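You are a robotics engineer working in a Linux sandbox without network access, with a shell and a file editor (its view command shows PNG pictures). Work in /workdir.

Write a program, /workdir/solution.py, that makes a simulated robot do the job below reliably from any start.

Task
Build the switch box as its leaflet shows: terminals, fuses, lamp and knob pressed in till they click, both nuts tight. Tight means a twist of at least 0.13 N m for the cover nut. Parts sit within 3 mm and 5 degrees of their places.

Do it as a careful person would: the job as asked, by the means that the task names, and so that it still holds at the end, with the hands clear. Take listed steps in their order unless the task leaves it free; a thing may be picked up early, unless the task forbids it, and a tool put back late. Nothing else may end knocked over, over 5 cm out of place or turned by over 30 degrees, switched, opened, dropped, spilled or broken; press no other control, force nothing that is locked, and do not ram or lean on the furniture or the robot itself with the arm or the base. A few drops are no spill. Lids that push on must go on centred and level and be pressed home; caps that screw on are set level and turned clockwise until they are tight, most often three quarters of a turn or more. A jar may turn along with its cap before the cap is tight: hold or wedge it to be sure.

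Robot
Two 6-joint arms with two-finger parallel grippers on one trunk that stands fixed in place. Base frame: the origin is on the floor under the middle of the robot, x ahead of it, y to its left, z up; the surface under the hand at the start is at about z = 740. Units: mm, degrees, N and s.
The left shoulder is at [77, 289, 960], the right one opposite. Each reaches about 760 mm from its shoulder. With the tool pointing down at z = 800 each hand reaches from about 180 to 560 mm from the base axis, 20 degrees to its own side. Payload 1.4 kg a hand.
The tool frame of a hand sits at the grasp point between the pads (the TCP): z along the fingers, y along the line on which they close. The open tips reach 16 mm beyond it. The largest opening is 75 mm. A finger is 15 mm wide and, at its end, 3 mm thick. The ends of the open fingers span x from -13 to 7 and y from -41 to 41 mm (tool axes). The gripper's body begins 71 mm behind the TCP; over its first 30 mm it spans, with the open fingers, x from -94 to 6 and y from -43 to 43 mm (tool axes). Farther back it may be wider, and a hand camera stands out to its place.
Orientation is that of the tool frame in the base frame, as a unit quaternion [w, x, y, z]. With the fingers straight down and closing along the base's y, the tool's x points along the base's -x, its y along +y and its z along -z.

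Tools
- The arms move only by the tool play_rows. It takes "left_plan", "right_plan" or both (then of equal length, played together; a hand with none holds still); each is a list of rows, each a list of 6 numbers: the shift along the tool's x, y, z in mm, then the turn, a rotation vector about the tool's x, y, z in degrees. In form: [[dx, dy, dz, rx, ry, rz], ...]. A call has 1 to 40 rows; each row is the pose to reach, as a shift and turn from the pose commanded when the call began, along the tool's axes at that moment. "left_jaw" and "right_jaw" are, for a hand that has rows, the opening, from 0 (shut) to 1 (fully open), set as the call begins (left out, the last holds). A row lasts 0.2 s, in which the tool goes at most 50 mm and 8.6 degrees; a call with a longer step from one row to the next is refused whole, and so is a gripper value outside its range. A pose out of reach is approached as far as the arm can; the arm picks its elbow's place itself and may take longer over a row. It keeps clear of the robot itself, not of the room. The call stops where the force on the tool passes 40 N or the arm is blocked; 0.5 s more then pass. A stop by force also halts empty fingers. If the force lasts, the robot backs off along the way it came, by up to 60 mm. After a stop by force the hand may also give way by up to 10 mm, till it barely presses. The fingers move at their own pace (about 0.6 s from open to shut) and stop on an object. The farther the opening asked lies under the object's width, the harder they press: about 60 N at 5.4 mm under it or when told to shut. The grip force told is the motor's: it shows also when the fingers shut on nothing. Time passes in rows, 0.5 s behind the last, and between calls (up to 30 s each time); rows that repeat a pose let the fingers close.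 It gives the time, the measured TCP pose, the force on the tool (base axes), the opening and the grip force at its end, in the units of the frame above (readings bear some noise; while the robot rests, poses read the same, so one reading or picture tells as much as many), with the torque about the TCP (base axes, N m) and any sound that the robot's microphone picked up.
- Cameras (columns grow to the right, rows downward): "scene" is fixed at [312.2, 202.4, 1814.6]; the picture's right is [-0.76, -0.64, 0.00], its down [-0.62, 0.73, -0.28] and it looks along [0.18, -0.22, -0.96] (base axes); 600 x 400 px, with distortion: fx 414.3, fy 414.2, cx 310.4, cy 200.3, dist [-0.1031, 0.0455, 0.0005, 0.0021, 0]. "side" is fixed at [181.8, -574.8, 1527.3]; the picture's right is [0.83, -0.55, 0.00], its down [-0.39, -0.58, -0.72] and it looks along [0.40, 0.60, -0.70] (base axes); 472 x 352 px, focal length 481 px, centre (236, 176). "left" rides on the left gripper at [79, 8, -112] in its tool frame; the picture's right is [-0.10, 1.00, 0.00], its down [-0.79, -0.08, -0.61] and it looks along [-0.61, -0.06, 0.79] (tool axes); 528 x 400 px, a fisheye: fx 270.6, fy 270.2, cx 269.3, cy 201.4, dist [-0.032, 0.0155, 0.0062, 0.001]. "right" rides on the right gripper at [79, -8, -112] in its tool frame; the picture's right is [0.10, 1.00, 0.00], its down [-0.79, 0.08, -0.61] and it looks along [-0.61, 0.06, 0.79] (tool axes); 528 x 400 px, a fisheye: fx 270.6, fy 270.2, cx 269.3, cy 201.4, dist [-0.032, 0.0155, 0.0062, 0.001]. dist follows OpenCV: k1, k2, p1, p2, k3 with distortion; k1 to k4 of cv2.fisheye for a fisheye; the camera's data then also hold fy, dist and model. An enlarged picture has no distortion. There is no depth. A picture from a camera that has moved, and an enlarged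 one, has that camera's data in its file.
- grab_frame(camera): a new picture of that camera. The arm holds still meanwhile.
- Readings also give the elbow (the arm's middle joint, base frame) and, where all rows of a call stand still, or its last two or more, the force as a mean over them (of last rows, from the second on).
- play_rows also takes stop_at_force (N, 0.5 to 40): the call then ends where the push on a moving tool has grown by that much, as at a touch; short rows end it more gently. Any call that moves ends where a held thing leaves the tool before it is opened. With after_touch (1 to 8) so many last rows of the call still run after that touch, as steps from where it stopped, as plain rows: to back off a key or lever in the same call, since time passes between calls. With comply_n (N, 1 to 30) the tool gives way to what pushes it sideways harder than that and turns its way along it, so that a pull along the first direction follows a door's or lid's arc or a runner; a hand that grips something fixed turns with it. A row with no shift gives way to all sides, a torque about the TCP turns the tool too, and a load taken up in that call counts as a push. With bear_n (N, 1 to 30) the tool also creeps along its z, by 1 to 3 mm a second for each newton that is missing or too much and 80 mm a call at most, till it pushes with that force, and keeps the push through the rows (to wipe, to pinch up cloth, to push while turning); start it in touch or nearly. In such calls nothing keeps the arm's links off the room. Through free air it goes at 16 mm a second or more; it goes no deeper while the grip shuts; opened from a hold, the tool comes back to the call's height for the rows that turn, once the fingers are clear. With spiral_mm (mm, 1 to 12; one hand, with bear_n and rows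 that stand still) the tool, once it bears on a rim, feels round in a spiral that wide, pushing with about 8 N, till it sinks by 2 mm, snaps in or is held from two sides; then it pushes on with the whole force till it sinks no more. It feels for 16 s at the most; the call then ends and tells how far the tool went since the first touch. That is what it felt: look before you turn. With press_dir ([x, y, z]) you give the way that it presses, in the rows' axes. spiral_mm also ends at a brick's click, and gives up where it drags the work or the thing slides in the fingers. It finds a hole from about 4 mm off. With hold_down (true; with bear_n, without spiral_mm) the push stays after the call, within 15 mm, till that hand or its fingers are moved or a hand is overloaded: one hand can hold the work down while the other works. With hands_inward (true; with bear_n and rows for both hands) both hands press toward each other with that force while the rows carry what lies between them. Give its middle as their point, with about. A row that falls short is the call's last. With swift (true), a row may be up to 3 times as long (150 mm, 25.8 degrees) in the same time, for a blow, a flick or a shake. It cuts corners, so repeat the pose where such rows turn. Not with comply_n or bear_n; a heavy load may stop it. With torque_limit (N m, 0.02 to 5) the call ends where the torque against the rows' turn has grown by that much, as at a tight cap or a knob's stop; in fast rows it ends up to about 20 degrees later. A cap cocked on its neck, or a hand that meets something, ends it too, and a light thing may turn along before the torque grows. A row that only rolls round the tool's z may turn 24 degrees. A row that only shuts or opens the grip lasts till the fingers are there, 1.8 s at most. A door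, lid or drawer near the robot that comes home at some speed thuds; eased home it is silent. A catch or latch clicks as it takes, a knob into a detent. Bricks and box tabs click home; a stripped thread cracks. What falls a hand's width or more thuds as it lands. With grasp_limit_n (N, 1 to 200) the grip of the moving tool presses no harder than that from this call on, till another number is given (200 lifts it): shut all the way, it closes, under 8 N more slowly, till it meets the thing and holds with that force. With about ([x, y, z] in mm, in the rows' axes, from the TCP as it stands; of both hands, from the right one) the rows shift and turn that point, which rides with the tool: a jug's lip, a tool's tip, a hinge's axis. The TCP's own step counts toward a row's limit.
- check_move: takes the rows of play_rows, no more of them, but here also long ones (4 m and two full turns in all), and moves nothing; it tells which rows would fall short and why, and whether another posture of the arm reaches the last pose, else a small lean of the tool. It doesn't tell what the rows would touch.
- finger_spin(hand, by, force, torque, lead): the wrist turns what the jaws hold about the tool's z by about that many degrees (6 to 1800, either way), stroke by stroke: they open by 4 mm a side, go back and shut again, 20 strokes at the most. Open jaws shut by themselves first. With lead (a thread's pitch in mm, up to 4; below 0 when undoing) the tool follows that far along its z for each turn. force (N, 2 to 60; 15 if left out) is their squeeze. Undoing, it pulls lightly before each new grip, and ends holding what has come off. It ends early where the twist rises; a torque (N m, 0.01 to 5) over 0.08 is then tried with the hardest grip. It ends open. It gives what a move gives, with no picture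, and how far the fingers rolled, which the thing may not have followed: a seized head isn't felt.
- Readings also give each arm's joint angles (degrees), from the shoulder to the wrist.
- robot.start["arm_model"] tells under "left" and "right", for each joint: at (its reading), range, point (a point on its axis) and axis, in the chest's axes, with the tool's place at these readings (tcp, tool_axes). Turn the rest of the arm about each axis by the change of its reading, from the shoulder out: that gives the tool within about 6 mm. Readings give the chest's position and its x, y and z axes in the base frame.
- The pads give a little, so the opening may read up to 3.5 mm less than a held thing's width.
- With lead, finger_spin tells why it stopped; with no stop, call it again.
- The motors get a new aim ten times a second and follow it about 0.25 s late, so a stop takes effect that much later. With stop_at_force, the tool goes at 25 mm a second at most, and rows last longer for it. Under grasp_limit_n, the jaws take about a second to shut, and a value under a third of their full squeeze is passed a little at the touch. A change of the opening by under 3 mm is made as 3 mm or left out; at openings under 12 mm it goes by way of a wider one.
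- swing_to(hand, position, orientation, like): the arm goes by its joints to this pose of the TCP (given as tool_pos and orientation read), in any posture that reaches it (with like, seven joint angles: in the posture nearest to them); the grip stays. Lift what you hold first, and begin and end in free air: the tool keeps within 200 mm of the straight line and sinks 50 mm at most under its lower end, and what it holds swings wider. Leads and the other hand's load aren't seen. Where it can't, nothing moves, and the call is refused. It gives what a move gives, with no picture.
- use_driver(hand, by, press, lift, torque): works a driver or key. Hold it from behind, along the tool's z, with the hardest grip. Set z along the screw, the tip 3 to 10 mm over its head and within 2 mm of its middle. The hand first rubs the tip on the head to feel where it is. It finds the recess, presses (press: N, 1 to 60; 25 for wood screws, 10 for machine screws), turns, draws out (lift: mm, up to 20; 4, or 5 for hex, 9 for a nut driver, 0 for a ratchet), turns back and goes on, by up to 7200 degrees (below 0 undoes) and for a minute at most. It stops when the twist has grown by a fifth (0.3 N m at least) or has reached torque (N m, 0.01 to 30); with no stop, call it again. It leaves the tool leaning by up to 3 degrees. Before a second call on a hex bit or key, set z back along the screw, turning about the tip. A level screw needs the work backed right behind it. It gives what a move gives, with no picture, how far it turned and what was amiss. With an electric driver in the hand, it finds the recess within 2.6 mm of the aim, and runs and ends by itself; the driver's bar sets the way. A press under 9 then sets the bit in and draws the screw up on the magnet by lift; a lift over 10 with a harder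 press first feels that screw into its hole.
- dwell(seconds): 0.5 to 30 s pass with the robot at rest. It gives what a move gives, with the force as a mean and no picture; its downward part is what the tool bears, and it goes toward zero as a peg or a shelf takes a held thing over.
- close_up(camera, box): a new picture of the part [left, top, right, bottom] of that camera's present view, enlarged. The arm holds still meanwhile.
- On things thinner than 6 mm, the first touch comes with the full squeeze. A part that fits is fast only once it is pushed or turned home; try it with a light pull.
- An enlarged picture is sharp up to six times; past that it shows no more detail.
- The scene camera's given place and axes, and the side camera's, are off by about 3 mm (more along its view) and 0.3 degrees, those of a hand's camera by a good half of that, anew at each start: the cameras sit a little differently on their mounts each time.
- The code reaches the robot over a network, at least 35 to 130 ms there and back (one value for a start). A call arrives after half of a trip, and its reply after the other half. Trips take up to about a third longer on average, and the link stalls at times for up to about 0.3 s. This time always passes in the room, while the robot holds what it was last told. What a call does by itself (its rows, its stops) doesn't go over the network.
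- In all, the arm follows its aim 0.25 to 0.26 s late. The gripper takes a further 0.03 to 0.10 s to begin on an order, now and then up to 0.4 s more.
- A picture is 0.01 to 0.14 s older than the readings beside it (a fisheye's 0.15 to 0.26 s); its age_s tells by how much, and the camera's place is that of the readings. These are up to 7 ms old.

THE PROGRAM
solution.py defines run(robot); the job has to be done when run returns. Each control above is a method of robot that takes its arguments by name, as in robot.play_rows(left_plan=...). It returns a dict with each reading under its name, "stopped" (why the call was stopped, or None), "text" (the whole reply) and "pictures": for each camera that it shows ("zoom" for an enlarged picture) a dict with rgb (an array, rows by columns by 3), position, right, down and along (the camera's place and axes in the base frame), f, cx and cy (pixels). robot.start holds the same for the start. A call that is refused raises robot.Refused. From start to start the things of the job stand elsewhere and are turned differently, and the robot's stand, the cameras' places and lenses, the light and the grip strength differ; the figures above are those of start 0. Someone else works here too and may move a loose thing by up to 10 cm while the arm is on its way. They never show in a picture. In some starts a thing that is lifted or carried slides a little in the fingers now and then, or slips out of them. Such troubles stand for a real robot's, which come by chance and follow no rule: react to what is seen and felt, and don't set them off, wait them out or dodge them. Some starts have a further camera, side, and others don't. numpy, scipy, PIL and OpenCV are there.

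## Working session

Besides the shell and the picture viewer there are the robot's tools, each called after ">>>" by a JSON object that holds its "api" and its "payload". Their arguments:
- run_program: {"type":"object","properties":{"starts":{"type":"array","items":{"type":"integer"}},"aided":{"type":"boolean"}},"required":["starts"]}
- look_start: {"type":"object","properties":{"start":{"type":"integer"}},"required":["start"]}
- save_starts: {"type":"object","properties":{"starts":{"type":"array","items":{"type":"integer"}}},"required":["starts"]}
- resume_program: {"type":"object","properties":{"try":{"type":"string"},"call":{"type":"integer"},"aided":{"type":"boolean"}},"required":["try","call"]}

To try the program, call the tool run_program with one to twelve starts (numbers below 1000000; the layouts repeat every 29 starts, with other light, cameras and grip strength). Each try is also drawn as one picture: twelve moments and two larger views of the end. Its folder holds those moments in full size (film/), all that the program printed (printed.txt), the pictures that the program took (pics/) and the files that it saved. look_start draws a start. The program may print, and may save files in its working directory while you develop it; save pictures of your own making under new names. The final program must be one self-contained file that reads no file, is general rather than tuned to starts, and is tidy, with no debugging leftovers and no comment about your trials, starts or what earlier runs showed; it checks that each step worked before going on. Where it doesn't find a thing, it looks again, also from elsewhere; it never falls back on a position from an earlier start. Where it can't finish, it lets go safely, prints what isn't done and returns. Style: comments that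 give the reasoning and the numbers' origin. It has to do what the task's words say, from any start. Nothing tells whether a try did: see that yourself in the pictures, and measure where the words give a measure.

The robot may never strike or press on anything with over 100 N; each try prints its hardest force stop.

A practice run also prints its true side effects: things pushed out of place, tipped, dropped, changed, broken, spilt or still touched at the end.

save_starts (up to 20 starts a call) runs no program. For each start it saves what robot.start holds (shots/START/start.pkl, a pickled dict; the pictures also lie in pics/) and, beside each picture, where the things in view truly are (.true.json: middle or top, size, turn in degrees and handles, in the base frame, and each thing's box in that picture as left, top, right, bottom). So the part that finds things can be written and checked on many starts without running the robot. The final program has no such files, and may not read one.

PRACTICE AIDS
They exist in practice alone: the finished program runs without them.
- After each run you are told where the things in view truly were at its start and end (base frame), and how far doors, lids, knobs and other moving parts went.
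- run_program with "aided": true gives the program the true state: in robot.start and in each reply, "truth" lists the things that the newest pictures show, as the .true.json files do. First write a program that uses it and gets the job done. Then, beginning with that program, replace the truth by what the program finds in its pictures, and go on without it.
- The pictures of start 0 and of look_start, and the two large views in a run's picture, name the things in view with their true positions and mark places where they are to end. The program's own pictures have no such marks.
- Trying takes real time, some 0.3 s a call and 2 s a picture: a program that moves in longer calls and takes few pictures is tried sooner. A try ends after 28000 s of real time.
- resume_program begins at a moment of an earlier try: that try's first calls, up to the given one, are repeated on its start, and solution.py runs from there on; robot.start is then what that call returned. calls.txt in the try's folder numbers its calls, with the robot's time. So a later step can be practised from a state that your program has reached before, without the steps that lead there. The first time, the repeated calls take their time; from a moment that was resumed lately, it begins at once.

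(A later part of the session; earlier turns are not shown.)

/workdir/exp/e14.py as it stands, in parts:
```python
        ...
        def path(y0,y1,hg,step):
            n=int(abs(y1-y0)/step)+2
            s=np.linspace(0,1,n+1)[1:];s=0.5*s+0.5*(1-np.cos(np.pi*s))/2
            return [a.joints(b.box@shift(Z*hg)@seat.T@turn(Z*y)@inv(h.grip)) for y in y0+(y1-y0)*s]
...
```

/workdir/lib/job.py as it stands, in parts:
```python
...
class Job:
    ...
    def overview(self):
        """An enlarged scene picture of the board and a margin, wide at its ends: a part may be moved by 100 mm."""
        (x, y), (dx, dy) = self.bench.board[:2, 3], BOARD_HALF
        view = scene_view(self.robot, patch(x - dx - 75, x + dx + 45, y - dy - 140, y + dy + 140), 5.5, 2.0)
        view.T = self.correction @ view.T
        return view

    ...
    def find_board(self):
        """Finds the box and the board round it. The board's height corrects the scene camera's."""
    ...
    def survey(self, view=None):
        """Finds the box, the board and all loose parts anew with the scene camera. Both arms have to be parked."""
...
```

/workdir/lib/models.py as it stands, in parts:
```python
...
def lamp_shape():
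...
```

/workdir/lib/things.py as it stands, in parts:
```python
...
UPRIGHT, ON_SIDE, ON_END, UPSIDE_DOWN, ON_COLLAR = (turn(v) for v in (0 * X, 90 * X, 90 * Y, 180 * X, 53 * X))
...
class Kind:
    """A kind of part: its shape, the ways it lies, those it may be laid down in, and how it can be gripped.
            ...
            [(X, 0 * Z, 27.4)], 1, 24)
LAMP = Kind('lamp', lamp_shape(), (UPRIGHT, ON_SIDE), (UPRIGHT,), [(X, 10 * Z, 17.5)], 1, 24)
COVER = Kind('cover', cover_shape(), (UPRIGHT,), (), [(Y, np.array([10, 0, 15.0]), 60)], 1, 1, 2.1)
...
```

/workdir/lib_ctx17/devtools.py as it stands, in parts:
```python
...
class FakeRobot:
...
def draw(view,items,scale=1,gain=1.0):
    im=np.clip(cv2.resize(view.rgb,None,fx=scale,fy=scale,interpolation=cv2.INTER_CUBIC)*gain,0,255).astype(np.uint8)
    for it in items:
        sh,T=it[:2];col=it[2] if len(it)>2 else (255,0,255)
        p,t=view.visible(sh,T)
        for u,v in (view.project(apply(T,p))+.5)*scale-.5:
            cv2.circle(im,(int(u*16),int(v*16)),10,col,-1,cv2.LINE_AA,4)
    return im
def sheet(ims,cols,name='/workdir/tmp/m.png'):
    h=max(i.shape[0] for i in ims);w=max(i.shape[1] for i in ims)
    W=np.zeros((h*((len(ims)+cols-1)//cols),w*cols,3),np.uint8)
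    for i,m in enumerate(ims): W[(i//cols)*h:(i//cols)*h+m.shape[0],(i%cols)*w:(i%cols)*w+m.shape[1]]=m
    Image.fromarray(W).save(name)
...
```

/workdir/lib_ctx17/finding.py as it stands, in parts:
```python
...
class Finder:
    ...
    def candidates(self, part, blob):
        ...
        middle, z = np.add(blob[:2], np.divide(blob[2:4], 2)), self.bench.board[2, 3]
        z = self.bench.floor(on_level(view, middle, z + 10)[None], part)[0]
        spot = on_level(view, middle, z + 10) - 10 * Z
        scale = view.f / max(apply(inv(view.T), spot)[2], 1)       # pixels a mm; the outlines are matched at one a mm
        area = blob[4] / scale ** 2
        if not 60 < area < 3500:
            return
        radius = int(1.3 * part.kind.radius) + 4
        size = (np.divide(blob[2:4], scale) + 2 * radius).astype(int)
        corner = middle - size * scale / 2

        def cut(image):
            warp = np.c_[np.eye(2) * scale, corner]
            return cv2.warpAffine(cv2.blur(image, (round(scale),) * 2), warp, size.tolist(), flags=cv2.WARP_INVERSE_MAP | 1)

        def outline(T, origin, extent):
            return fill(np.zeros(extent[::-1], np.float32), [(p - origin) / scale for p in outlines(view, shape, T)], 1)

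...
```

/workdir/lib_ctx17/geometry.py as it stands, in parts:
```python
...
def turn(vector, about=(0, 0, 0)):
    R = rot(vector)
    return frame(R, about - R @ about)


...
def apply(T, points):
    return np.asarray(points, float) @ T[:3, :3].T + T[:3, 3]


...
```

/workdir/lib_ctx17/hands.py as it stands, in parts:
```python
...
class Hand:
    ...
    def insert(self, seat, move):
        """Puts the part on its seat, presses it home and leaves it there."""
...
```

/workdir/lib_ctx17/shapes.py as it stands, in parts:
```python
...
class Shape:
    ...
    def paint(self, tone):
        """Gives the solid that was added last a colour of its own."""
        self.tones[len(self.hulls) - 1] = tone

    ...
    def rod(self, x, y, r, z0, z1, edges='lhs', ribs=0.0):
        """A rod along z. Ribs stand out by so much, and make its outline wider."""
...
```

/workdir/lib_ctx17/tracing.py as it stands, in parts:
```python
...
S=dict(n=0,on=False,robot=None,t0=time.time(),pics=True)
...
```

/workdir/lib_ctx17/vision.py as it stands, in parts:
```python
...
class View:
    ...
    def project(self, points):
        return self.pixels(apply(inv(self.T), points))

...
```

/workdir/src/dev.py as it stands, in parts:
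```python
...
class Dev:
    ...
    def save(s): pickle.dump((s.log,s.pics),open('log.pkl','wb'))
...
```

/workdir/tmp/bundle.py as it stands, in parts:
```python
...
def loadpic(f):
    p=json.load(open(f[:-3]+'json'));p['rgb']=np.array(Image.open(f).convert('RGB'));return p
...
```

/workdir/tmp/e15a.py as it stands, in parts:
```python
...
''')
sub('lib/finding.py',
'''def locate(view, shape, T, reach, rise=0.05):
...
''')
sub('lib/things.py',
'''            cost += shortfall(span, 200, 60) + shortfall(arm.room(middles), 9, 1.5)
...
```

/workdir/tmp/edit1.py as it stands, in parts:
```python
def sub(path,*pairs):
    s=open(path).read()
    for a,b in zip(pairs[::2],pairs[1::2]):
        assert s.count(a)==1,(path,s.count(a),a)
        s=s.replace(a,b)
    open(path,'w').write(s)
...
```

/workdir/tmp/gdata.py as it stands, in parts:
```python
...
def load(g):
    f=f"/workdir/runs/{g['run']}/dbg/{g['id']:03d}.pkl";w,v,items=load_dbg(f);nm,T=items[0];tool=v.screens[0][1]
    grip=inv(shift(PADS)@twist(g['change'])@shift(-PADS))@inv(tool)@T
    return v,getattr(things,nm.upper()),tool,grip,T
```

>>> {"api": "run_program", "payload": {"starts": [249,250,251,252,253,254,255,256,257,258]}}

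```text
start 249: the program ran to its end; ended at 1474 s after 734 calls; force stops 0; side effects: none; picture: runs/056_start249/film.png
truly, at the start (base frame, mm): cable grommet middle [393.0, 173.0, 765.0], turned -46.0 degrees; cable grommet middle [612.0, 123.0, 765.0], turned 115.0 degrees; cover panel middle [606.0, 245.0, 776.0], turned -90.0 degrees; grey terminal middle [627.0, -273.0, 759.0], turned -139.0 degrees; blue terminal middle [591.0, -129.0, 759.0], turned 60.0 degrees; green terminal middle [360.0, -155.0, 759.0], turned -170.0 degrees; fuse carrier middle [327.0, -227.0, 749.0], turned -141.0 degrees; cover nut middle [424.0, 379.0, 747.0], turned -71.0 degrees; fuse carrier middle [480.0, -147.0, 761.0], turned 157.0 degrees; cover nut middle [410.0, -159.0, 759.0], turned -123.0 degrees; pilot lamp middle [556.0, -275.0, 768.0], turned 90.0 degrees; fluted knob middle [538.0, -122.0, 760.0], turned 164.0 degrees; switch box middle [521.0, 20.0, 781.0], turned -90.0 degrees; assembly board middle [521.0, 20.0, 752.0], turned -90.0 degrees
truly, at the end (base frame, mm): cable grommet middle [488.0, 111.0, 781.0], turned -89.0 degrees; cable grommet middle [491.0, -68.0, 781.0], turned 91.0 degrees; cover panel middle [520.0, 22.0, 806.0], turned -89.0 degrees; grey terminal middle [535.0, 72.0, 771.0], turned 91.0 degrees; blue terminal middle [535.0, 55.0, 771.0], turned 91.0 degrees; green terminal middle [535.0, 38.0, 771.0], turned 91.0 degrees; fuse carrier middle [536.0, -24.0, 774.0], turned -89.0 degrees; cover nut middle [521.0, -54.0, 803.0], turned 114.0 degrees; fuse carrier middle [535.0, 6.0, 774.0], turned -89.0 degrees; cover nut middle [518.0, 98.0, 803.0], turned -115.0 degrees; pilot lamp middle [484.0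, -19.0, 796.0], turned 120.0 degrees; fluted knob middle [483.0, 61.0, 804.0], turned 104.0 degrees; ear defenders middle [100.0, -850.0, 1001.0], turned 170.0 degrees; safety goggles middle [-100.0, -750.0, 997.0], turned -170.0 degrees; folded work shirt middle [490.0, 546.0, 769.0], turned -89.0 degrees; top tool cabinet drawer middle [-100.0, -717.0, 872.0], slid to 0.0 (shut 0.0, open 375.0)
truly, parts that move: top tool cabinet drawer slides from 0 (shut) to 375 (open) mm: 0 at the start, 0 to 0 on the way, 0 at the end
The switch box is built.

start 250: the program ran to its end; ended at 1395 s after 700 calls; force stops 0; side effects: none; picture: runs/056_start250/film.png
truly, at the start (base frame, mm): cable grommet middle [466.0, 232.0, 765.0], turned 90.0 degrees; cable grommet middle [401.0, 62.0, 765.0], turned 119.0 degrees; cover panel middle [606.0, 345.0, 776.0], turned -90.0 degrees; grey terminal middle [638.0, -206.0, 759.0], turned -97.0 degrees; blue terminal middle [341.0, -43.0, 747.0], turned 163.0 degrees; green terminal middle [353.0, -118.0, 756.0], turned 180.0 degrees; fuse carrier middle [605.0, -104.0, 761.0], turned -66.0 degrees; cover nut middle [391.0, 408.0, 759.0], turned 151.0 degrees; fuse carrier middle [422.0, -74.0, 761.0], turned -9.0 degrees; cover nut middle [491.0, -115.0, 759.0], turned 90.0 degrees; pilot lamp middle [556.0, -175.0, 768.0], turned 90.0 degrees; fluted knob middle [488.0, -50.0, 760.0], turned 90.0 degrees; switch box middle [521.0, 120.0, 781.0], turned -90.0 degrees; assembly board middle [521.0, 120.0, 752.0], turned -90.0 degrees
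truly, at the end (base frame, mm): cable grommet middle [492.0, 209.0, 781.0], turned 91.0 degrees; cable grommet middle [493.0, 29.0, 781.0], turned 91.0 degrees; cover panel middle [523.0, 118.0, 806.0], turned -90.0 degrees; grey terminal middle [538.0, 169.0, 771.0], turned -89.0 degrees; blue terminal middle [538.0, 152.0, 771.0], turned -90.0 degrees; green terminal middle [538.0, 135.0, 771.0], turned -89.0 degrees; fuse carrier middle [538.0, 73.0, 774.0], turned -89.0 degrees; cover nut middle [522.0, 195.0, 803.0], turned -167.0 degrees; fuse carrier middle [538.0, 103.0, 774.0], turned -89.0 degrees; cover nut middle [523.0, 43.0, 803.0], turned 70.0 degrees; pilot lamp middle [487.0, 78.0, 796.0], turned 83.0 degrees; fluted knob middle [486.0, 159.0, 804.0], turned 151.0 degrees; ear defenders middle [100.0, -750.0, 1001.0], turned 170.0 degrees; safety goggles middle [-100.0, -650.0, 997.0], turned -170.0 degrees; top tool cabinet drawer middle [-100.0, -617.0, 872.0], slid to 0.0 (shut 0.0, open 375.0); second tool cabinet drawer middle [-100.0, -617.0, 779.0], slid to 0.0 (shut 0.0, open 375.0)
truly, parts that move: top tool cabinet drawer slides from 0 (shut) to 375 (open) mm: 0 at the start, 0 to 0 on the way, 0 at the end; second tool cabinet drawer slides from 0 (shut) to 375 (open) mm: 0 at the start, 0 to 0 on the way, 0 at the end
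blue terminal: the fingers meet something at the blue terminal
The switch box is built.

start 251: the program ran to its end; ended at 2173 s after 1250 calls; force stops 0; side effects: none; picture: runs/056_start251/film.png
truly, at the start (base frame, mm): cable grommet middle [465.0, 306.0, 765.0], turned 140.0 degrees; cable grommet middle [423.0, 7.0, 765.0], turned 14.0 degrees; cover panel middle [606.0, 295.0, 776.0], turned -90.0 degrees; grey terminal middle [602.0, -231.0, 759.0], turned 109.0 degrees; blue terminal middle [506.0, -172.0, 759.0], turned 24.0 degrees; green terminal middle [605.0, -82.0, 759.0], turned -16.0 degrees; fuse carrier middle [404.0, -161.0, 761.0], turned 165.0 degrees; cover nut middle [399.0, 337.0, 759.0], turned -19.0 degrees; fuse carrier middle [340.0, -166.0, 755.0], turned -180.0 degrees; cover nut middle [427.0, -102.0, 759.0], turned -84.0 degrees; pilot lamp middle [556.0, -225.0, 768.0], turned 90.0 degrees; fluted knob middle [488.0, -100.0, 760.0], turned 90.0 degrees; switch box middle [521.0, 70.0, 781.0], turned -90.0 degrees; assembly board middle [521.0, 70.0, 752.0], turned -90.0 degrees
truly, at the end (base frame, mm): cable grommet middle [490.0, 163.0, 781.0], turned 90.0 degrees; cable grommet middle [489.0, -18.0, 781.0], turned -90.0 degrees; cover panel middle [519.0, 72.0, 806.0], turned -90.0 degrees; grey terminal middle [536.0, 122.0, 771.0], turned 90.0 degrees; blue terminal middle [536.0, 105.0, 771.0], turned -90.0 degrees; green terminal middle [536.0, 88.0, 771.0], turned 89.0 degrees; fuse carrier middle [536.0, 56.0, 774.0], turned -90.0 degrees; cover nut middle [520.0, 148.0, 803.0], turned 18.0 degrees; fuse carrier middle [535.0, 26.0, 774.0], turned -90.0 degrees; cover nut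 middle [520.0, -4.0, 803.0], turned -170.0 degrees; pilot lamp middle [483.0, 32.0, 796.0], turned 77.0 degrees; fluted knob middle [484.0, 112.0, 804.0], turned 90.0 degrees; ear defenders middle [100.0, -800.0, 1001.0], turned 170.0 degrees; safety goggles middle [-100.0, -700.0, 997.0], turned -170.0 degrees; top tool cabinet drawer middle [-100.0, -667.0, 872.0], slid to 0.0 (shut 0.0, open 375.0); folded work shirt middle [489.0, 596.0, 769.0], turned -89.0 degrees
truly, parts that move: top tool cabinet drawer slides from 0 (shut) to 375 (open) mm: 0 at the start, 0 to 0 on the way, 0 at the end
pilot lamp: the pilot lamp does not go in
pilot lamp: the fingers do not get the pilot lamp
pilot lamp: the pilot lamp does not go in
pilot lamp: no pilot lamp is to be seen
pilot lamp: no pilot lamp is to be seen
pilot lamp: no pilot lamp is to be seen
pilot lamp: no pilot lamp is to be seen
pilot lamp: no pilot lamp is to be seen
pilot lamp: no pilot lamp is to be seen
The switch box is built.

start 252: the program ran to its end; ended at 1387 s after 660 calls; force stops 0; side effects: none; picture: runs/056_start252/film.png
truly, at the start (base frame, mm): cable grommet middle [519.0, 230.0, 765.0], turned -59.0 degrees; cable grommet middle [458.0, 160.0, 765.0], turned -61.0 degrees; cover panel middle [606.0, 245.0, 776.0], turned -90.0 degrees; grey terminal middle [639.0, -298.0, 759.0], turned -25.0 degrees; blue terminal middle [481.0, -150.0, 759.0], turned 86.0 degrees; green terminal middle [345.0, -127.0, 754.0], turned 180.0 degrees; fuse carrier middle [345.0, -175.0, 756.0], turned 180.0 degrees; cover nut middle [404.0, 325.0, 759.0], turned -67.0 degrees; fuse carrier middle [477.0, -219.0, 761.0], turned 132.0 degrees; cover nut middle [557.0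, -181.0, 759.0], turned -3.0 degrees; pilot lamp middle [556.0, -275.0, 768.0], turned 90.0 degrees; fluted knob middle [593.0, -133.0, 760.0], turned 92.0 degrees; folded work shirt middle [490.0, 546.0, 769.0], turned -89.0 degrees; folded work shirt middle [507.0, 551.0, 749.0], turned -91.0 degrees; switch box middle [521.0, 20.0, 781.0], turned -90.0 degrees; assembly board middle [521.0, 20.0, 752.0], turned -90.0 degrees
truly, at the end (base frame, mm): cable grommet middle [490.0, -70.0, 781.0], turned -90.0 degrees; cable grommet middle [490.0, 110.0, 781.0], turned -90.0 degrees; cover panel middle [520.0, 20.0, 806.0], turned -90.0 degrees; grey terminal middle [536.0, 71.0, 771.0], turned 90.0 degrees; blue terminal middle [536.0, 54.0, 771.0], turned 90.0 degrees; green terminal middle [536.0, 37.0, 771.0], turned 90.0 degrees; fuse carrier middle [535.0, -25.0, 774.0], turned -90.0 degrees; cover nut middle [520.0, 97.0, 803.0], turned 153.0 degrees; fuse carrier middle [535.0, 5.0, 774.0], turned -90.0 degrees; cover nut middle [520.0, -55.0, 803.0], turned -77.0 degrees; pilot lamp middle [483.0, -19.0, 796.0], turned -23.0 degrees; fluted knob middle [484.0, 61.0, 804.0], turned 106.0 degrees; ear defenders middle [100.0, -850.0, 1001.0], turned 170.0 degrees; safety goggles middle [-100.0, -750.0, 997.0], turned -170.0 degrees; folded work shirt middle [490.0, 546.0, 769.0], turned -89.0 degrees; top tool cabinet drawer middle [-100.0, -717.0, 872.0], slid to 0.0 (shut 0.0, open 375.0)
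truly, parts that move: top tool cabinet drawer slides from 0 (shut) to 375 (open) mm: 0 at the start, 0 to 0 on the way, 0 at the end
The switch box is built.

start 253: the program ran to its end; ended at 1322 s after 654 calls; force stops 0; side effects: none; picture: runs/056_start253/film.png
truly, at the start (base frame, mm): cable grommet middle [665.0, 57.0, 765.0], turned 166.0 degrees; cable grommet middle [393.0, 119.0, 765.0], turned 66.0 degrees; cover panel middle [606.0, 295.0, 776.0], turned -90.0 degrees; grey terminal middle [348.0, -215.0, 755.0], turned -180.0 degrees; blue terminal middle [617.0, -170.0, 759.0], turned 178.0 degrees; green terminal middle [378.0, -109.0, 759.0], turned 73.0 degrees; fuse carrier middle [534.0, -75.0, 761.0], turned -66.0 degrees; cover nut middle [396.0, 373.0, 759.0], turned -57.0 degrees; fuse carrier middle [536.0, -164.0, 768.0], turned 84.0 degrees; cover nut middle [432.0, -103.0, 759.0], turned 155.0 degrees; pilot lamp middle [556.0, -225.0, 768.0], turned 90.0 degrees; fluted knob middle [480.0, -110.0, 760.0], turned -133.0 degrees; switch box middle [521.0, 70.0, 781.0], turned -90.0 degrees; assembly board middle [521.0, 70.0, 752.0], turned -90.0 degrees
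truly, at the end (base frame, mm): cable grommet middle [494.0, -21.0, 781.0], turned 91.0 degrees; cable grommet middle [491.0, 160.0, 781.0], turned 91.0 degrees; cover panel middle [522.0, 69.0, 806.0], turned -89.0 degrees; grey terminal middle [537.0, 120.0, 771.0], turned 90.0 degrees; blue terminal middle [538.0, 103.0, 771.0], turned -89.0 degrees; green terminal middle [538.0, 86.0, 771.0], turned 91.0 degrees; fuse carrier middle [539.0, 54.0, 774.0], turned -89.0 degrees; cover nut middle [521.0, 146.0, 803.0], turned 11.0 degrees; fuse carrier middle [539.0, 24.0, 774.0], turned 91.0 degrees; cover nut middle [524.0, -6.0, 803.0], turned 101.0 degrees; pilot lamp middle [487.0, 29.0, 796.0], turned 42.0 degrees; fluted knob middle [486.0, 109.0, 804.0], turned -73.0 degrees; ear defenders middle [100.0, -800.0, 1001.0], turned 170.0 degrees; safety goggles middle [-100.0, -700.0, 997.0], turned -170.0 degrees; top tool cabinet drawer middle [-100.0, -667.0, 872.0], slid to 0.0 (shut 0.0, open 375.0); folded work shirt middle [490.0, 596.0, 769.0], turned -89.0 degrees
truly, parts that move: top tool cabinet drawer slides from 0 (shut) to 375 (open) mm: 0 at the start, 0 to 0 on the way, 0 at the end
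The switch box is built.

start 254: the program ran to its end; ended at 1288 s after 641 calls; force stops 0; side effects: none; picture: runs/056_start254/film.png
truly, at the start (base frame, mm): cable grommet middle [644.0, 187.0, 765.0], turned 96.0 degrees; cable grommet middle [406.0, 354.0, 765.0], turned -129.0 degrees; cover panel middle [606.0, 345.0, 776.0], turned -90.0 degrees; grey terminal middle [625.0, -175.0, 759.0], turned 162.0 degrees; blue terminal middle [346.0, -33.0, 754.0], turned -180.0 degrees; green terminal middle [366.0, -112.0, 759.0], turned 176.0 degrees; fuse carrier middle [431.0, -37.0, 761.0], turned 150.0 degrees; cover nut middle [433.0, 449.0, 759.0], turned -122.0 degrees; fuse carrier middle [556.0, -115.0, 768.0], turned -90.0 degrees; cover nut middle [425.0, -101.0, 759.0], turned 138.0 degrees; pilot lamp middle [556.0, -175.0, 768.0], turned 90.0 degrees; fluted knob middle [486.0, -106.0, 760.0], turned -134.0 degrees; switch box middle [521.0, 120.0, 781.0], turned -90.0 degrees; assembly board middle [521.0, 120.0, 752.0], turned -90.0 degrees
truly, at the end (base frame, mm): cable grommet middle [491.0, 208.0, 781.0], turned 92.0 degrees; cable grommet middle [496.0, 28.0, 781.0], turned -88.0 degrees; cover panel middle [523.0, 118.0, 806.0], turned -88.0 degrees; grey terminal middle [538.0, 169.0, 771.0], turned -88.0 degrees; blue terminal middle [538.0, 152.0, 771.0], turned -89.0 degrees; green terminal middle [539.0, 135.0, 771.0], turned -88.0 degrees; fuse carrier middle [539.0, 103.0, 774.0], turned -88.0 degrees; cover nut middle [521.0, 195.0, 803.0], turned -68.0 degrees; fuse carrier middle [540.0, 73.0, 774.0], turned -88.0 degrees; cover nut middle [526.0, 43.0, 803.0], turned 105.0 degrees;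 pilot lamp middle [488.0, 77.0, 796.0], turned 70.0 degrees; fluted knob middle [486.0, 157.0, 804.0], turned 3.0 degrees; ear defenders middle [100.0, -750.0, 1001.0], turned 170.0 degrees; safety goggles middle [-100.0, -650.0, 997.0], turned -170.0 degrees; top tool cabinet drawer middle [-100.0, -617.0, 872.0], slid to 0.0 (shut 0.0, open 375.0); second tool cabinet drawer middle [-100.0, -617.0, 779.0], slid to 0.0 (shut 0.0, open 375.0)
truly, parts that move: top tool cabinet drawer slides from 0 (shut) to 375 (open) mm: 0 at the start, 0 to 0 on the way, 0 at the end; second tool cabinet drawer slides from 0 (shut) to 375 (open) mm: 0 at the start, 0 to 0 on the way, 0 at the end
grey terminal: the grey terminal is not where it was
The switch box is built.

start 255: the program ran to its end; ended at 1364 s after 642 calls; force stops 0; side effects: none; picture: runs/056_start255/film.png
truly, at the start (base frame, mm): cable grommet middle [399.0, 201.0, 765.0], turned -52.0 degrees; cable grommet middle [439.0, 301.0, 765.0], turned -79.0 degrees; cover panel middle [606.0, 345.0, 776.0], turned -90.0 degrees; grey terminal middle [606.0, -206.0, 759.0], turned -45.0 degrees; blue terminal middle [402.0, -68.0, 759.0], turned -120.0 degrees; green terminal middle [494.0, -23.0, 759.0], turned 160.0 degrees; fuse carrier middle [601.0, -58.0, 761.0], turned -68.0 degrees; cover nut middle [467.0, 413.0, 759.0], turned -21.0 degrees; fuse carrier middle [556.0, -115.0, 768.0], turned -90.0 degrees; cover nut middle [334.0, -88.0, 747.0], turned -25.0 degrees; pilot lamp middle [556.0, -175.0, 768.0], turned 90.0 degrees; fluted knob middle [480.0, -116.0, 760.0], turned 15.0 degrees; switch box middle [521.0, 120.0, 781.0], turned -90.0 degrees; assembly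 board middle [521.0, 120.0, 752.0], turned -90.0 degrees
truly, at the end (base frame, mm): cable grommet middle [490.0, 211.0, 781.0], turned -89.0 degrees; cable grommet middle [495.0, 30.0, 781.0], turned -89.0 degrees; cover panel middle [523.0, 122.0, 806.0], turned -89.0 degrees; grey terminal middle [538.0, 172.0, 771.0], turned 92.0 degrees; blue terminal middle [538.0, 155.0, 771.0], turned -88.0 degrees; green terminal middle [539.0, 138.0, 771.0], turned -89.0 degrees; fuse carrier middle [539.0, 106.0, 774.0], turned -89.0 degrees; cover nut middle [521.0, 197.0, 803.0], turned 49.0 degrees; fuse carrier middle [539.0, 76.0, 774.0], turned -89.0 degrees; cover nut middle [525.0, 45.0, 803.0], turned -106.0 degrees; pilot lamp middle [488.0, 81.0, 796.0], turned 39.0 degrees; fluted knob middle [486.0, 160.0, 804.0], turned -28.0 degrees; ear defenders middle [100.0, -750.0, 1001.0], turned 170.0 degrees; safety goggles middle [-100.0, -650.0, 997.0], turned -170.0 degrees; top tool cabinet drawer middle [-100.0, -617.0, 872.0], slid to 0.0 (shut 0.0, open 375.0); second tool cabinet drawer middle [-100.0, -617.0, 779.0], slid to 0.0 (shut 0.0, open 375.0)
truly, parts that move: top tool cabinet drawer slides from 0 (shut) to 375 (open) mm: 0 at the start, 0 to 0 on the way, 0 at the end; second tool cabinet drawer slides from 0 (shut) to 375 (open) mm: 0 at the start, 0 to 0 on the way, 0 at the end
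The switch box is built.

start 256: the program ran to its end; ended at 1473 s after 727 calls; force stops 0; side effects: none; picture: runs/056_start256/film.png
truly, at the start (base frame, mm): cable grommet middle [397.0, 162.0, 765.0], turned -127.0 degrees; cable grommet middle [371.0, -40.0, 765.0], turned 118.0 degrees; cover panel middle [606.0, 195.0, 776.0], turned -90.0 degrees; grey terminal middle [622.0, -301.0, 759.0], turned 133.0 degrees; blue terminal middle [331.0, -180.0, 747.0], turned 136.0 degrees; green terminal middle [511.0, -192.0, 759.0], turned 99.0 degrees; fuse carrier middle [622.0, -220.0, 761.0], turned 70.0 degrees; cover nut middle [438.0, 292.0, 759.0], turned 176.0 degrees; fuse carrier middle [443.0, -226.0, 761.0], turned 91.0 degrees; cover nut middle [322.0, -260.0, 747.0], turned 72.0 degrees; pilot lamp middle [556.0, -325.0, 768.0], turned 90.0 degrees; fluted knob middle [451.0, -177.0, 760.0], turned -180.0 degrees; switch box middle [521.0, -30.0, 781.0], turned -90.0 degrees; assembly board middle [521.0, -30.0, 752.0], turned -90.0 degrees
truly, at the end (base frame, mm): cable grommet middle [492.0, 62.0, 781.0], turned -91.0 degrees; cable grommet middle [489.0, -118.0, 781.0], turned 89.0 degrees; cover panel middle [520.0, -28.0, 806.0], turned -91.0 degrees; grey terminal middle [537.0, 21.0, 771.0], turned -91.0 degrees; blue terminal middle [537.0, 4.0, 771.0], turned 88.0 degrees; green terminal middle [537.0, -13.0, 771.0], turned -91.0 degrees; fuse carrier middle [535.0, -45.0, 774.0], turned -91.0 degrees; cover nut middle [522.0, 47.0, 803.0], turned -169.0 degrees; fuse carrier middle [535.0, -75.0, 774.0], turned -91.0 degrees; cover nut middle [518.0, -105.0, 803.0], turned -94.0 degrees; pilot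 lamp middle [483.0, -67.0, 796.0], turned -91.0 degrees; fluted knob middle [485.0, 12.0, 804.0], turned 74.0 degrees; folded work shirt middle [490.0, 496.0, 769.0], turned -89.0 degrees; ear defenders middle [100.0, -900.0, 1001.0], turned 170.0 degrees; folded work shirt middle [507.0, 501.0, 749.0], turned -91.0 degrees; safety goggles middle [-100.0, -800.0, 997.0], turned -170.0 degrees
fuse carrier: the fuse carrier has slid too far in the fingers
The switch box is built.

start 257: the program ran to its end; ended at 1421 s after 712 calls; force stops 0; side effects: none; picture: runs/056_start257/film.png
truly, at the start (base frame, mm): cable grommet middle [385.0, -129.0, 765.0], turned 142.0 degrees; cable grommet middle [615.0, 20.0, 765.0], turned 78.0 degrees; cover panel middle [606.0, 145.0, 776.0], turned -90.0 degrees; grey terminal middle [637.0, -356.0, 759.0], turned -47.0 degrees; blue terminal middle [541.0, -223.0, 759.0], turned -93.0 degrees; green terminal middle [396.0, -254.0, 759.0], turned 12.0 degrees; fuse carrier middle [478.0, -253.0, 761.0], turned 128.0 degrees; cover nut middle [423.0, 186.0, 759.0], turned 55.0 degrees; fuse carrier middle [619.0, -238.0, 761.0], turned 154.0 degrees; cover nut middle [491.0, -315.0, 759.0], turned 90.0 degrees; pilot lamp middle [556.0, -375.0, 768.0], turned 90.0 degrees; fluted knob middle [345.0, -289.0, 748.0], turned 81.0 degrees; switch box middle [521.0, -80.0, 781.0], turned -90.0 degrees; assembly board middle [521.0, -80.0, 752.0], turned -90.0 degrees
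truly, at the end (base frame, mm): cable grommet middle [491.0, -172.0, 781.0], turned 90.0 degrees; cable grommet middle [492.0, 8.0, 781.0], turned 89.0 degrees; cover panel middle [523.0, -82.0, 806.0], turned -90.0 degrees; grey terminal middle [538.0, -32.0, 771.0], turned -89.0 degrees; blue terminal middle [538.0, -49.0, 771.0], turned -90.0 degrees; green terminal middle [538.0, -66.0, 771.0], turned -90.0 degrees; fuse carrier middle [537.0, -128.0, 774.0], turned -90.0 degrees; cover nut middle [522.0, -6.0, 803.0], turned 45.0 degrees; fuse carrier middle [537.0, -98.0, 774.0], turned -90.0 degrees; cover nut middle [522.0, -158.0, 803.0], turned -12.0 degrees; pilot lamp middle [487.0, -122.0, 796.0], turned 113.0 degrees; fluted knob middle [486.0, -42.0, 804.0], turned 5.0 degrees; folded work shirt middle [489.0, 446.0, 769.0], turned -89.0 degrees; folded work shirt middle [506.0, 451.0, 749.0], turned -91.0 degrees
The switch box is built.

start 258: the program ran to its end; ended at 1354 s after 685 calls; force stops 0; side effects: none; picture: runs/056_start258/film.png
truly, at the start (base frame, mm): cable grommet middle [408.0, 33.0, 765.0], turned -151.0 degrees; cable grommet middle [408.0, 327.0, 765.0], turned -94.0 degrees; cover panel middle [606.0, 345.0, 776.0], turned -90.0 degrees; grey terminal middle [650.0, -88.0, 759.0], turned 62.0 degrees; blue terminal middle [421.0, -120.0, 766.0], turned -90.0 degrees; green terminal middle [436.0, -62.0, 759.0], turned -21.0 degrees; fuse carrier middle [333.0, -92.0, 754.0], turned -173.0 degrees; cover nut middle [487.0, 437.0, 759.0], turned -170.0 degrees; fuse carrier middle [537.0, -86.0, 761.0], turned 97.0 degrees; cover nut middle [592.0, -62.0, 759.0], turned 174.0 degrees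; pilot lamp middle [556.0, -175.0, 768.0], turned 90.0 degrees; fluted knob middle [322.0, -24.0, 748.0], turned -104.0 degrees; switch box middle [521.0, 120.0, 781.0], turned -90.0 degrees; assembly board middle [521.0, 120.0, 752.0], turned -90.0 degrees
truly, at the end (base frame, mm): cable grommet middle [490.0, 30.0, 781.0], turned -90.0 degrees; cable grommet middle [490.0, 210.0, 781.0], turned -90.0 degrees; cover panel middle [520.0, 119.0, 806.0], turned -90.0 degrees; grey terminal middle [536.0, 170.0, 771.0], turned 90.0 degrees; blue terminal middle [536.0, 153.0, 771.0], turned -90.0 degrees; green terminal middle [536.0, 136.0, 771.0], turned 90.0 degrees; fuse carrier middle [536.0, 74.0, 774.0], turned 90.0 degrees; cover nut middle [519.0, 196.0, 803.0], turned 50.0 degrees; fuse carrier middle [536.0, 104.0, 774.0], turned -90.0 degrees; cover nut middle [520.0, 44.0, 803.0], turned -161.0 degrees; pilot lamp middle [483.0, 79.0, 796.0], turned 23.0 degrees; fluted knob middle [484.0, 160.0, 804.0], turned -45.0 degrees; ear defenders middle [100.0, -750.0, 1001.0], turned 170.0 degrees; safety goggles middle [-100.0, -650.0, 997.0], turned -170.0 degrees; top tool cabinet drawer middle [-100.0, -617.0, 872.0], slid to 0.0 (shut 0.0, open 375.0); second tool cabinet drawer middle [-100.0, -617.0, 779.0], slid to 0.0 (shut 0.0, open 375.0)
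truly, parts that move: top tool cabinet drawer slides from 0 (shut) to 375 (open) mm: 0 at the start, 0 to 0 on the way, 0 at the end; second tool cabinet drawer slides from 0 (shut) to 375 (open) mm: 0 at the start, 0 to 0 on the way, 0 at the end
fluted knob: the fluted knob is not where it was
The switch box is built.
```

```bash
cd /workdir; python3 - <<'E'
import glob,json
fs=sorted(glob.glob('/workdir/runs/056_start251/pics/*.png'),key=lambda f:int(f.split('/')[-1].split('_')[0]))
print([int(f.split('/')[-1].split('_')[0]) for f in fs if json.load(open(f[:-3]+'json'))['position'][2]<1500][-150:])
E
```

```text
[425, 434, 435, 437, 463, 485, 499, 506, 507, 510, 522, 523, 528, 536, 537, 539, 540, 550, 551, 553, 568, 582, 596, 605, 612, 620, 621, 624, 635, 636, 641, 650, 651, 653, 654, 665, 666, 670, 677, 678, 681, 682, 690, 691, 698, 699, 713, 714, 721, 722, 734, 735, 743, 744, 757, 758, 768, 769, 779, 780, 789, 790, 805, 806, 847, 879, 887, 888, 890, 891, 898, 899, 910, 911, 919, 920, 932, 933, 940, 941, 947, 949, 950, 961, 962, 972, 973, 982, 983, 993, 994, 1009, 1010, 1048, 1050, 1052, 1054, 1058, 1060, 1062, 1064, 1086, 1088, 1090, 1092, 1096, 1098, 1100, 1102, 1124, 1126, 1128, 1130, 1134, 1136, 1138, 1140, 1162, 1164, 1166, 1168, 1172, 1174, 1176, 1178, 1200, 1202, 1204, 1206, 1210, 1212, 1214, 1216, 1238, 1240, 1242, 1244, 1248, 1250, 1252, 1254, 1276, 1278, 1280, 1287, 1288, 1290, 1291, 1307, 1308]
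```

```bash
cd /workdir && python3 - <<'E'
from PIL import Image,ImageDraw
ns=[670,677,678,681,682,690,691,699,714,722,735,744,758,769,780,790,806,847,879,887,888,891,899,920,950,973,1010,1048,1050,1278,1280,1287,1288,1291,1307,1308]
c=178;n=9
W=Image.new('RGB',(n*c,4*c))
for i,k in enumerate(ns):
    im=Image.open(f'/workdir/runs/056_start251/pics/{k}_zoom.png').convert('RGB');im.thumbnail((c,c));ImageDraw.Draw(im).text((2,2),str(k),fill='yellow');W.paste(im,((i%n)*c,(i//n)*c))
W.save('/workdir/tmp/m.png')
E
```

```text
(no output)
```

View /workdir/tmp/m.png

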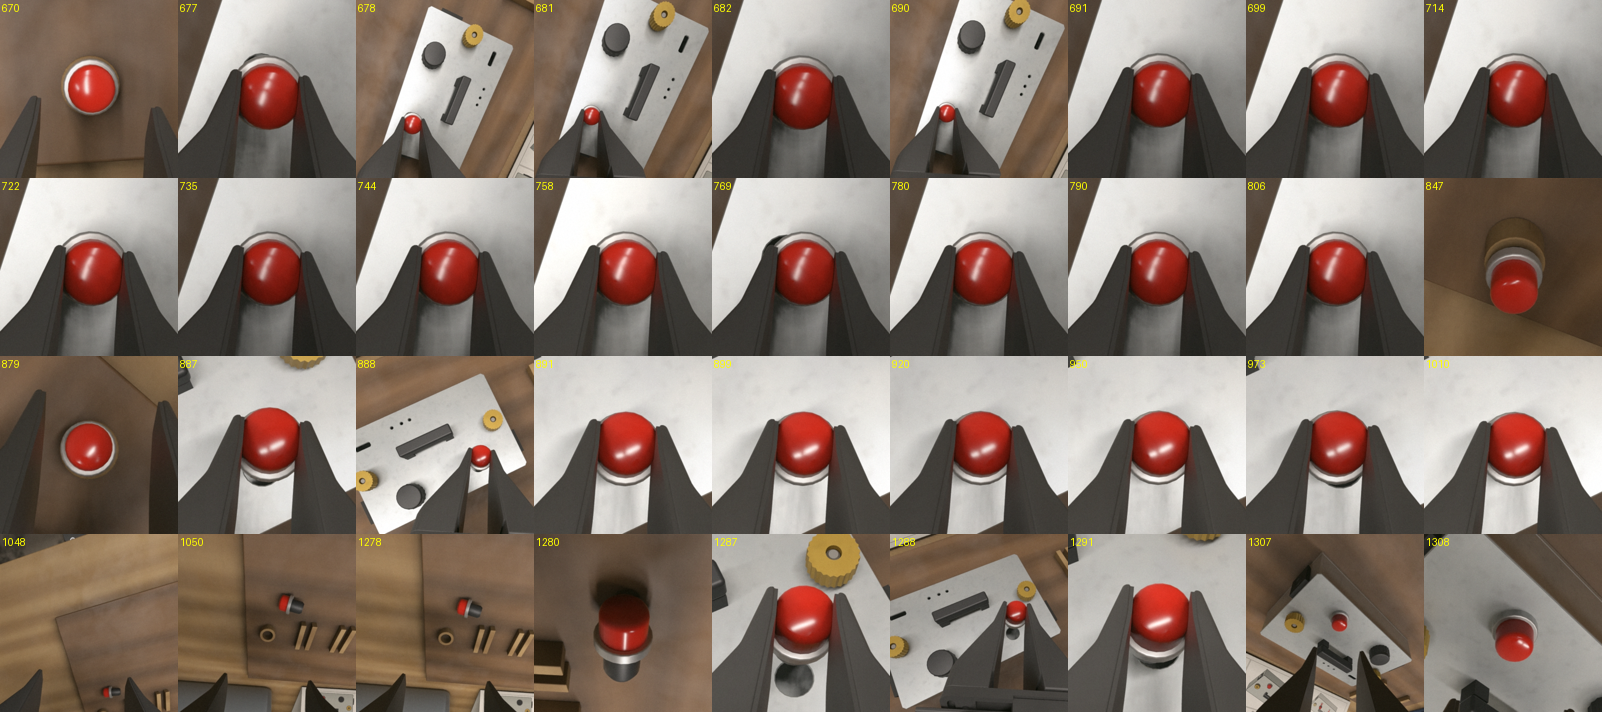

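```bash
cd /workdir && grep -n -A14 "^def lamp_shape" lib/models.py; grep -n -A10 "^def knob_shape" lib/models.py; grep -n -A14 "def lathe" lib/shapes.py; grep -n "tones" lib/shapes.py
cat > tmp/r251.py <<'E'
import sys;sys.path.insert(0,'/workdir/tmp')
from rebuild import *
import tracing,os
run='/workdir/runs/056_start251'
num=lambda f:int(f.split('/')[-1].split('_')[0])
class Rp:
    Refused=KeyError
    def __init__(s,first):
        s.start=FakeRobot(251%29).start;s.start['pictures']['scene']=loadpic(f'{run}/pics/000_scene.png')
        s.f=[f for f in sorted(glob.glob(f'{run}/pics/*.png'),key=num) if num(f)>=first]
    def grab_frame(s,camera): return {'pictures':{'scene':loadpic(s.f.pop(0))}}
    def close_up(s,camera,box): return {'pictures':{'zoom':loadpic(s.f.pop(0))}}
r=Rp(3);j=job.Job(r);j.survey(j.find_board())
b=j.bench
for p,seat in j.steps[:11]: p.T=b.box@seat.T;p.seated=True
firsts=[num(f) for f in sorted(glob.glob(f'{run}/pics/*_scene.png'),key=num) if num(f)>1010]
if os.path.exists('trace.txt'): os.remove('trace.txt')
tracing.S.update(on=True,pics=False)
for first in firsts[:3]:
    j.robot=Rp(first);v=j.overview();j.survey(v);p=b.parts[-1]
    print(first,None if p.T is None else (p.T[:3,3],p.T[:3,2]));v.screens=[]
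c=v.project(apply(b.board,(-50,-270,10))).astype(int)
ims=[cv2.resize(draw(v,it)[c[1]-90:c[1]+90,c[0]-90:c[0]+90],None,fx=2.5,fy=2.5,interpolation=cv2.INTER_CUBIC) for it in ([],[(p.kind.shape,p.T)] if p.T is not None else [])]
sheet(ims+[cv2.resize(loadpic(f'{run}/pics/1280_zoom.png')['rgb'],(450,450))],3)
E
python3 tmp/r251.py; grep cand trace.txt | cut -c1-150 | head -12
```

```text
141:def lamp_shape():
142-    s = Shape(1.0)
143-    s.dome(8.92, 4.1, 16, 4.2)
144-    s.circle(0, 0, 4.1, 8.92)
145-    s.rod(0, 0, 10.92, 0, 2.65, 'ls')
146-    s.paint('pale')
147-    s.circle(0, 0, 3.15, 10.38)
148-    s.rod(0, 0, 7.4, -13.7, 0, 's')
149-    s.rod(0, 0, 5.6, -16, -13.7, 'l')
150-    return s.done()
151-
152-
153-def cover_shape():
154-    """The cover's origin is in the middle of its upper face."""
155-    s = Shape(2.0)
134:def knob_shape():
135-    s = Shape(1.3)
136-    s.rod(0, 0, 13.72, -8, 3, 'ls', ribs=0.16)
137-    s.dome(13.1, 3, 7.9, 1.8)
138-    return s.done()
139-
140-
141-def lamp_shape():
142-    s = Shape(1.0)
143-    s.dome(8.92, 4.1, 16, 4.2)
144-    s.circle(0, 0, 4.1, 8.92)
13:        self.hulls, self.rods, self.soft, self.rounding, self.tones = [], [], [], {}, {}
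18:        self.tones[len(self.hulls) - 1] = tone
1028 None
1066 None
1104 None
```

View /workdir/tmp/m.png

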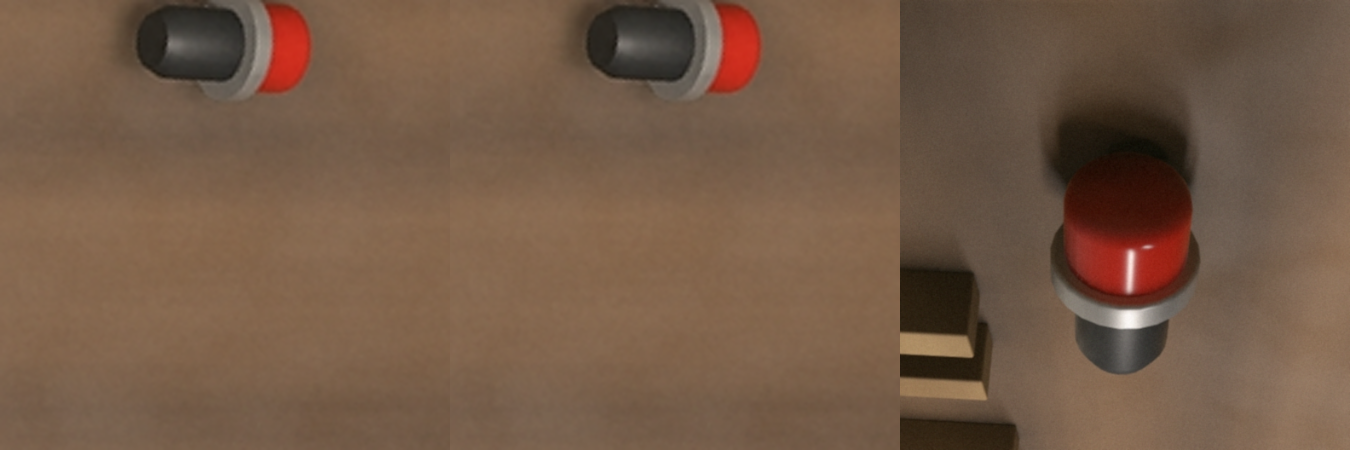

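```bash
cd /workdir && python3 - <<'E'
import sys;sys.path.insert(0,'tmp')
from edit1 import sub
sub('lib/models.py','''    s.rod(0, 0, 7.4, -13.7, 0, 's')
    s.rod(0, 0, 5.6, -16, -13.7, 'l')
''','''    s.rod(0, 0, 7.4, -13.7, 0, 's')
    s.paint('dark')
    s.rod(0, 0, 5.6, -16, -13.7, 'l')
''')
sub('lib/things.py','''LAMP = Kind('lamp', lamp_shape(), (UPRIGHT, ON_SIDE), (UPRIGHT,),''','''# A fallen lamp lies on its bezel, and tips onto its dome or its stem.
LAMP = Kind('lamp', lamp_shape(), (UPRIGHT, turn(102 * X), ON_SIDE, turn(76 * X)), (UPRIGHT,),''')
E
sed -i 's/(-50,-270,10)/(-20,-270,10)/' tmp/r251.py; python3 tmp/r251.py; grep cand trace.txt | cut -c1-150 | head -8; cp tmp/m.png tmp/m2.png; time python3 tmp/f3.py
```

```text
1028 (array([ 502.13, -198.02,  768.01]), array([-0., -0.,  1.]))
1066 (array([ 503.61, -202.12,  762.93]), array([ 0.11,  0.99, -0.  ]))
1104 (array([ 502.08, -198.  ,  768.02]), array([-0., -0.,  1.]))
[ 24s]   cand pilot lamp [ 503.09 -203.32  763.24] [ 0.    0.98 -0.21] 225.57 0.02 False 0.44 0.39 0.36 0.29 
[ 24s]   cand pilot lamp [ 503.56 -202.05  762.93] [-0.  1. -0.] 232.96 0.04 False 0.54 0.43 0.45 0.46 
[ 24s]   cand pilot lamp [ 503.42 -202.31  762.6 ] [0.   0.97 0.24] 242.66 0.06 False 0.44 0.47 0.40 0.32 
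[ 24s]   cand pilot lamp [ 503.66 -202.54  763.24] [-0.    0.98 -0.21] 219.60 0.02 False 0.46 0.40 0.38 0.32 
[ 24s]   cand pilot lamp [ 502.72 -202.25  762.93] [ 0.  1. -0.] 222.01 0.04 False 0.53 0.44 0.45 0.49 
[ 24s]   cand pilot lamp [ 502.65 -202.88  762.6 ] [-0.    0.97  0.24] 230.51 0.06 False 0.44 0.45 0.39 0.26 
[ 24s]   cand pilot lamp [ 502.13 -198.02  768.01] [0. 0. 1.] 189.40 0.00 False 0.48 0.77 0.54 0.53 
[ 24s]   cand pilot lamp [ 503.88 -204.21  763.24] [ 0.    0.98 -0.21] 179.52 0.02 False 0.38 0.31 0.30 0.13 
real	3m38.385s
user	3m35.049s
sys	0m3.859s
```

View /workdir/tmp/m2.png

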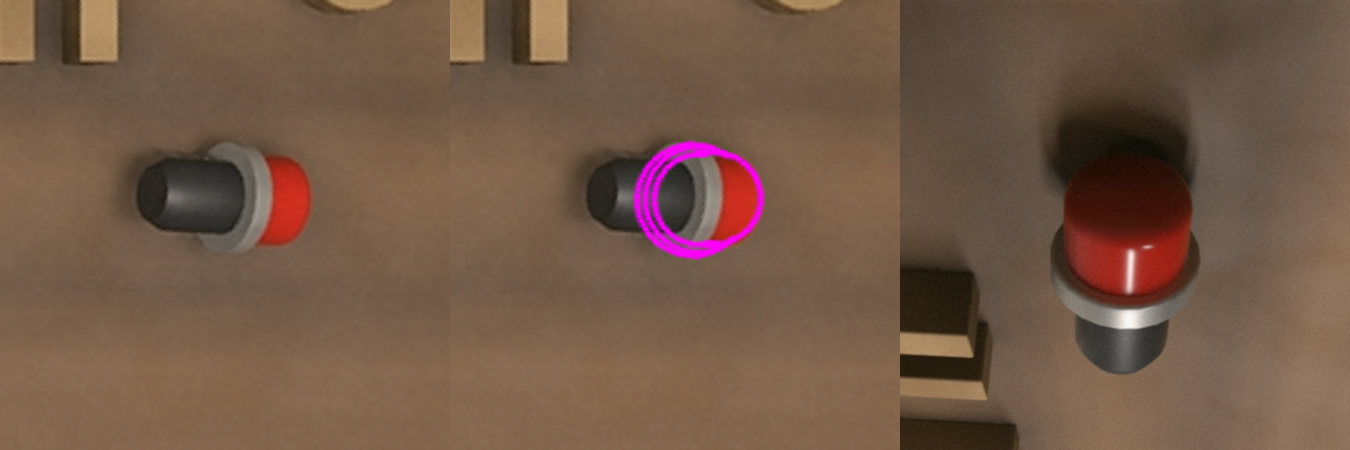

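```bash
cd /workdir && python3 - <<'E'
import sys;sys.path.insert(0,'tmp')
from edit1 import sub
sub('lib/finding.py','''        size = (np.divide(blob[2:4], scale) + 2 * radius).astype(int)
''','''        # A part's middle is within its blob, except that only one end of the lamp is red.
        size = (np.divide(blob[2:4], scale) + 2 * radius + 20 * (part.kind is LAMP)).astype(int)
''')
E
sed -i 's/firsts\[:3\]/firsts/' tmp/r251.py; python3 tmp/r251.py; grep cand trace.txt | cut -c1-150 | sort -k1.1 | awk '{print}' | head -6; cp tmp/m.png tmp/m2.png; time python3 tmp/f3.py
```

```text
1028 (array([ 502.67, -196.35,  763.24]), array([-0.05, -0.98, -0.21]))
1066 (array([ 502.66, -196.35,  763.25]), array([-0.06, -0.98, -0.21]))
1104 (array([ 502.63, -196.38,  763.25]), array([-0.06, -0.98, -0.21]))
1142 (array([ 502.66, -196.39,  763.25]), array([-0.05, -0.98, -0.21]))
1180 (array([ 502.65, -196.34,  763.26]), array([-0.05, -0.98, -0.21]))
1218 (array([ 502.66, -196.35,  763.26]), array([-0.05, -0.98, -0.21]))
1256 (array([ 502.66, -196.35,  763.27]), array([-0.05, -0.98, -0.21]))
[ 24s]   cand pilot lamp [ 502.33 -197.89  768.01] [0. 0. 1.] 349.84 0.00 False 0.47 0.75 0.53 0.52 
[ 24s]   cand pilot lamp [ 502.48 -196.91  762.93] [-0.  1.  0.] 403.08 0.04 False 0.42 0.65 0.44 0.37 
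[ 24s]   cand pilot lamp [ 502.54 -196.09  763.24] [-0.    0.98 -0.21] 398.17 0.02 False 0.41 0.64 0.43 0.36 
[ 24s]   cand pilot lamp [ 502.66 -196.38  763.24] [ 0.    0.98 -0.21] 409.99 0.02 False 0.78 0.74 0.79 1.02 
[ 24s]   cand pilot lamp [ 502.66 -196.39  763.24] [-0.    0.98 -0.21] 450.80 0.02 False 0.78 0.74 0.79 1.02 
[ 24s]   cand pilot lamp [ 502.67 -196.35  763.24] [-0.    0.98 -0.21] 450.80 0.02 False 0.78 0.74 0.79 1.02 
real	3m34.606s
user	3m32.051s
sys	0m3.592s
```

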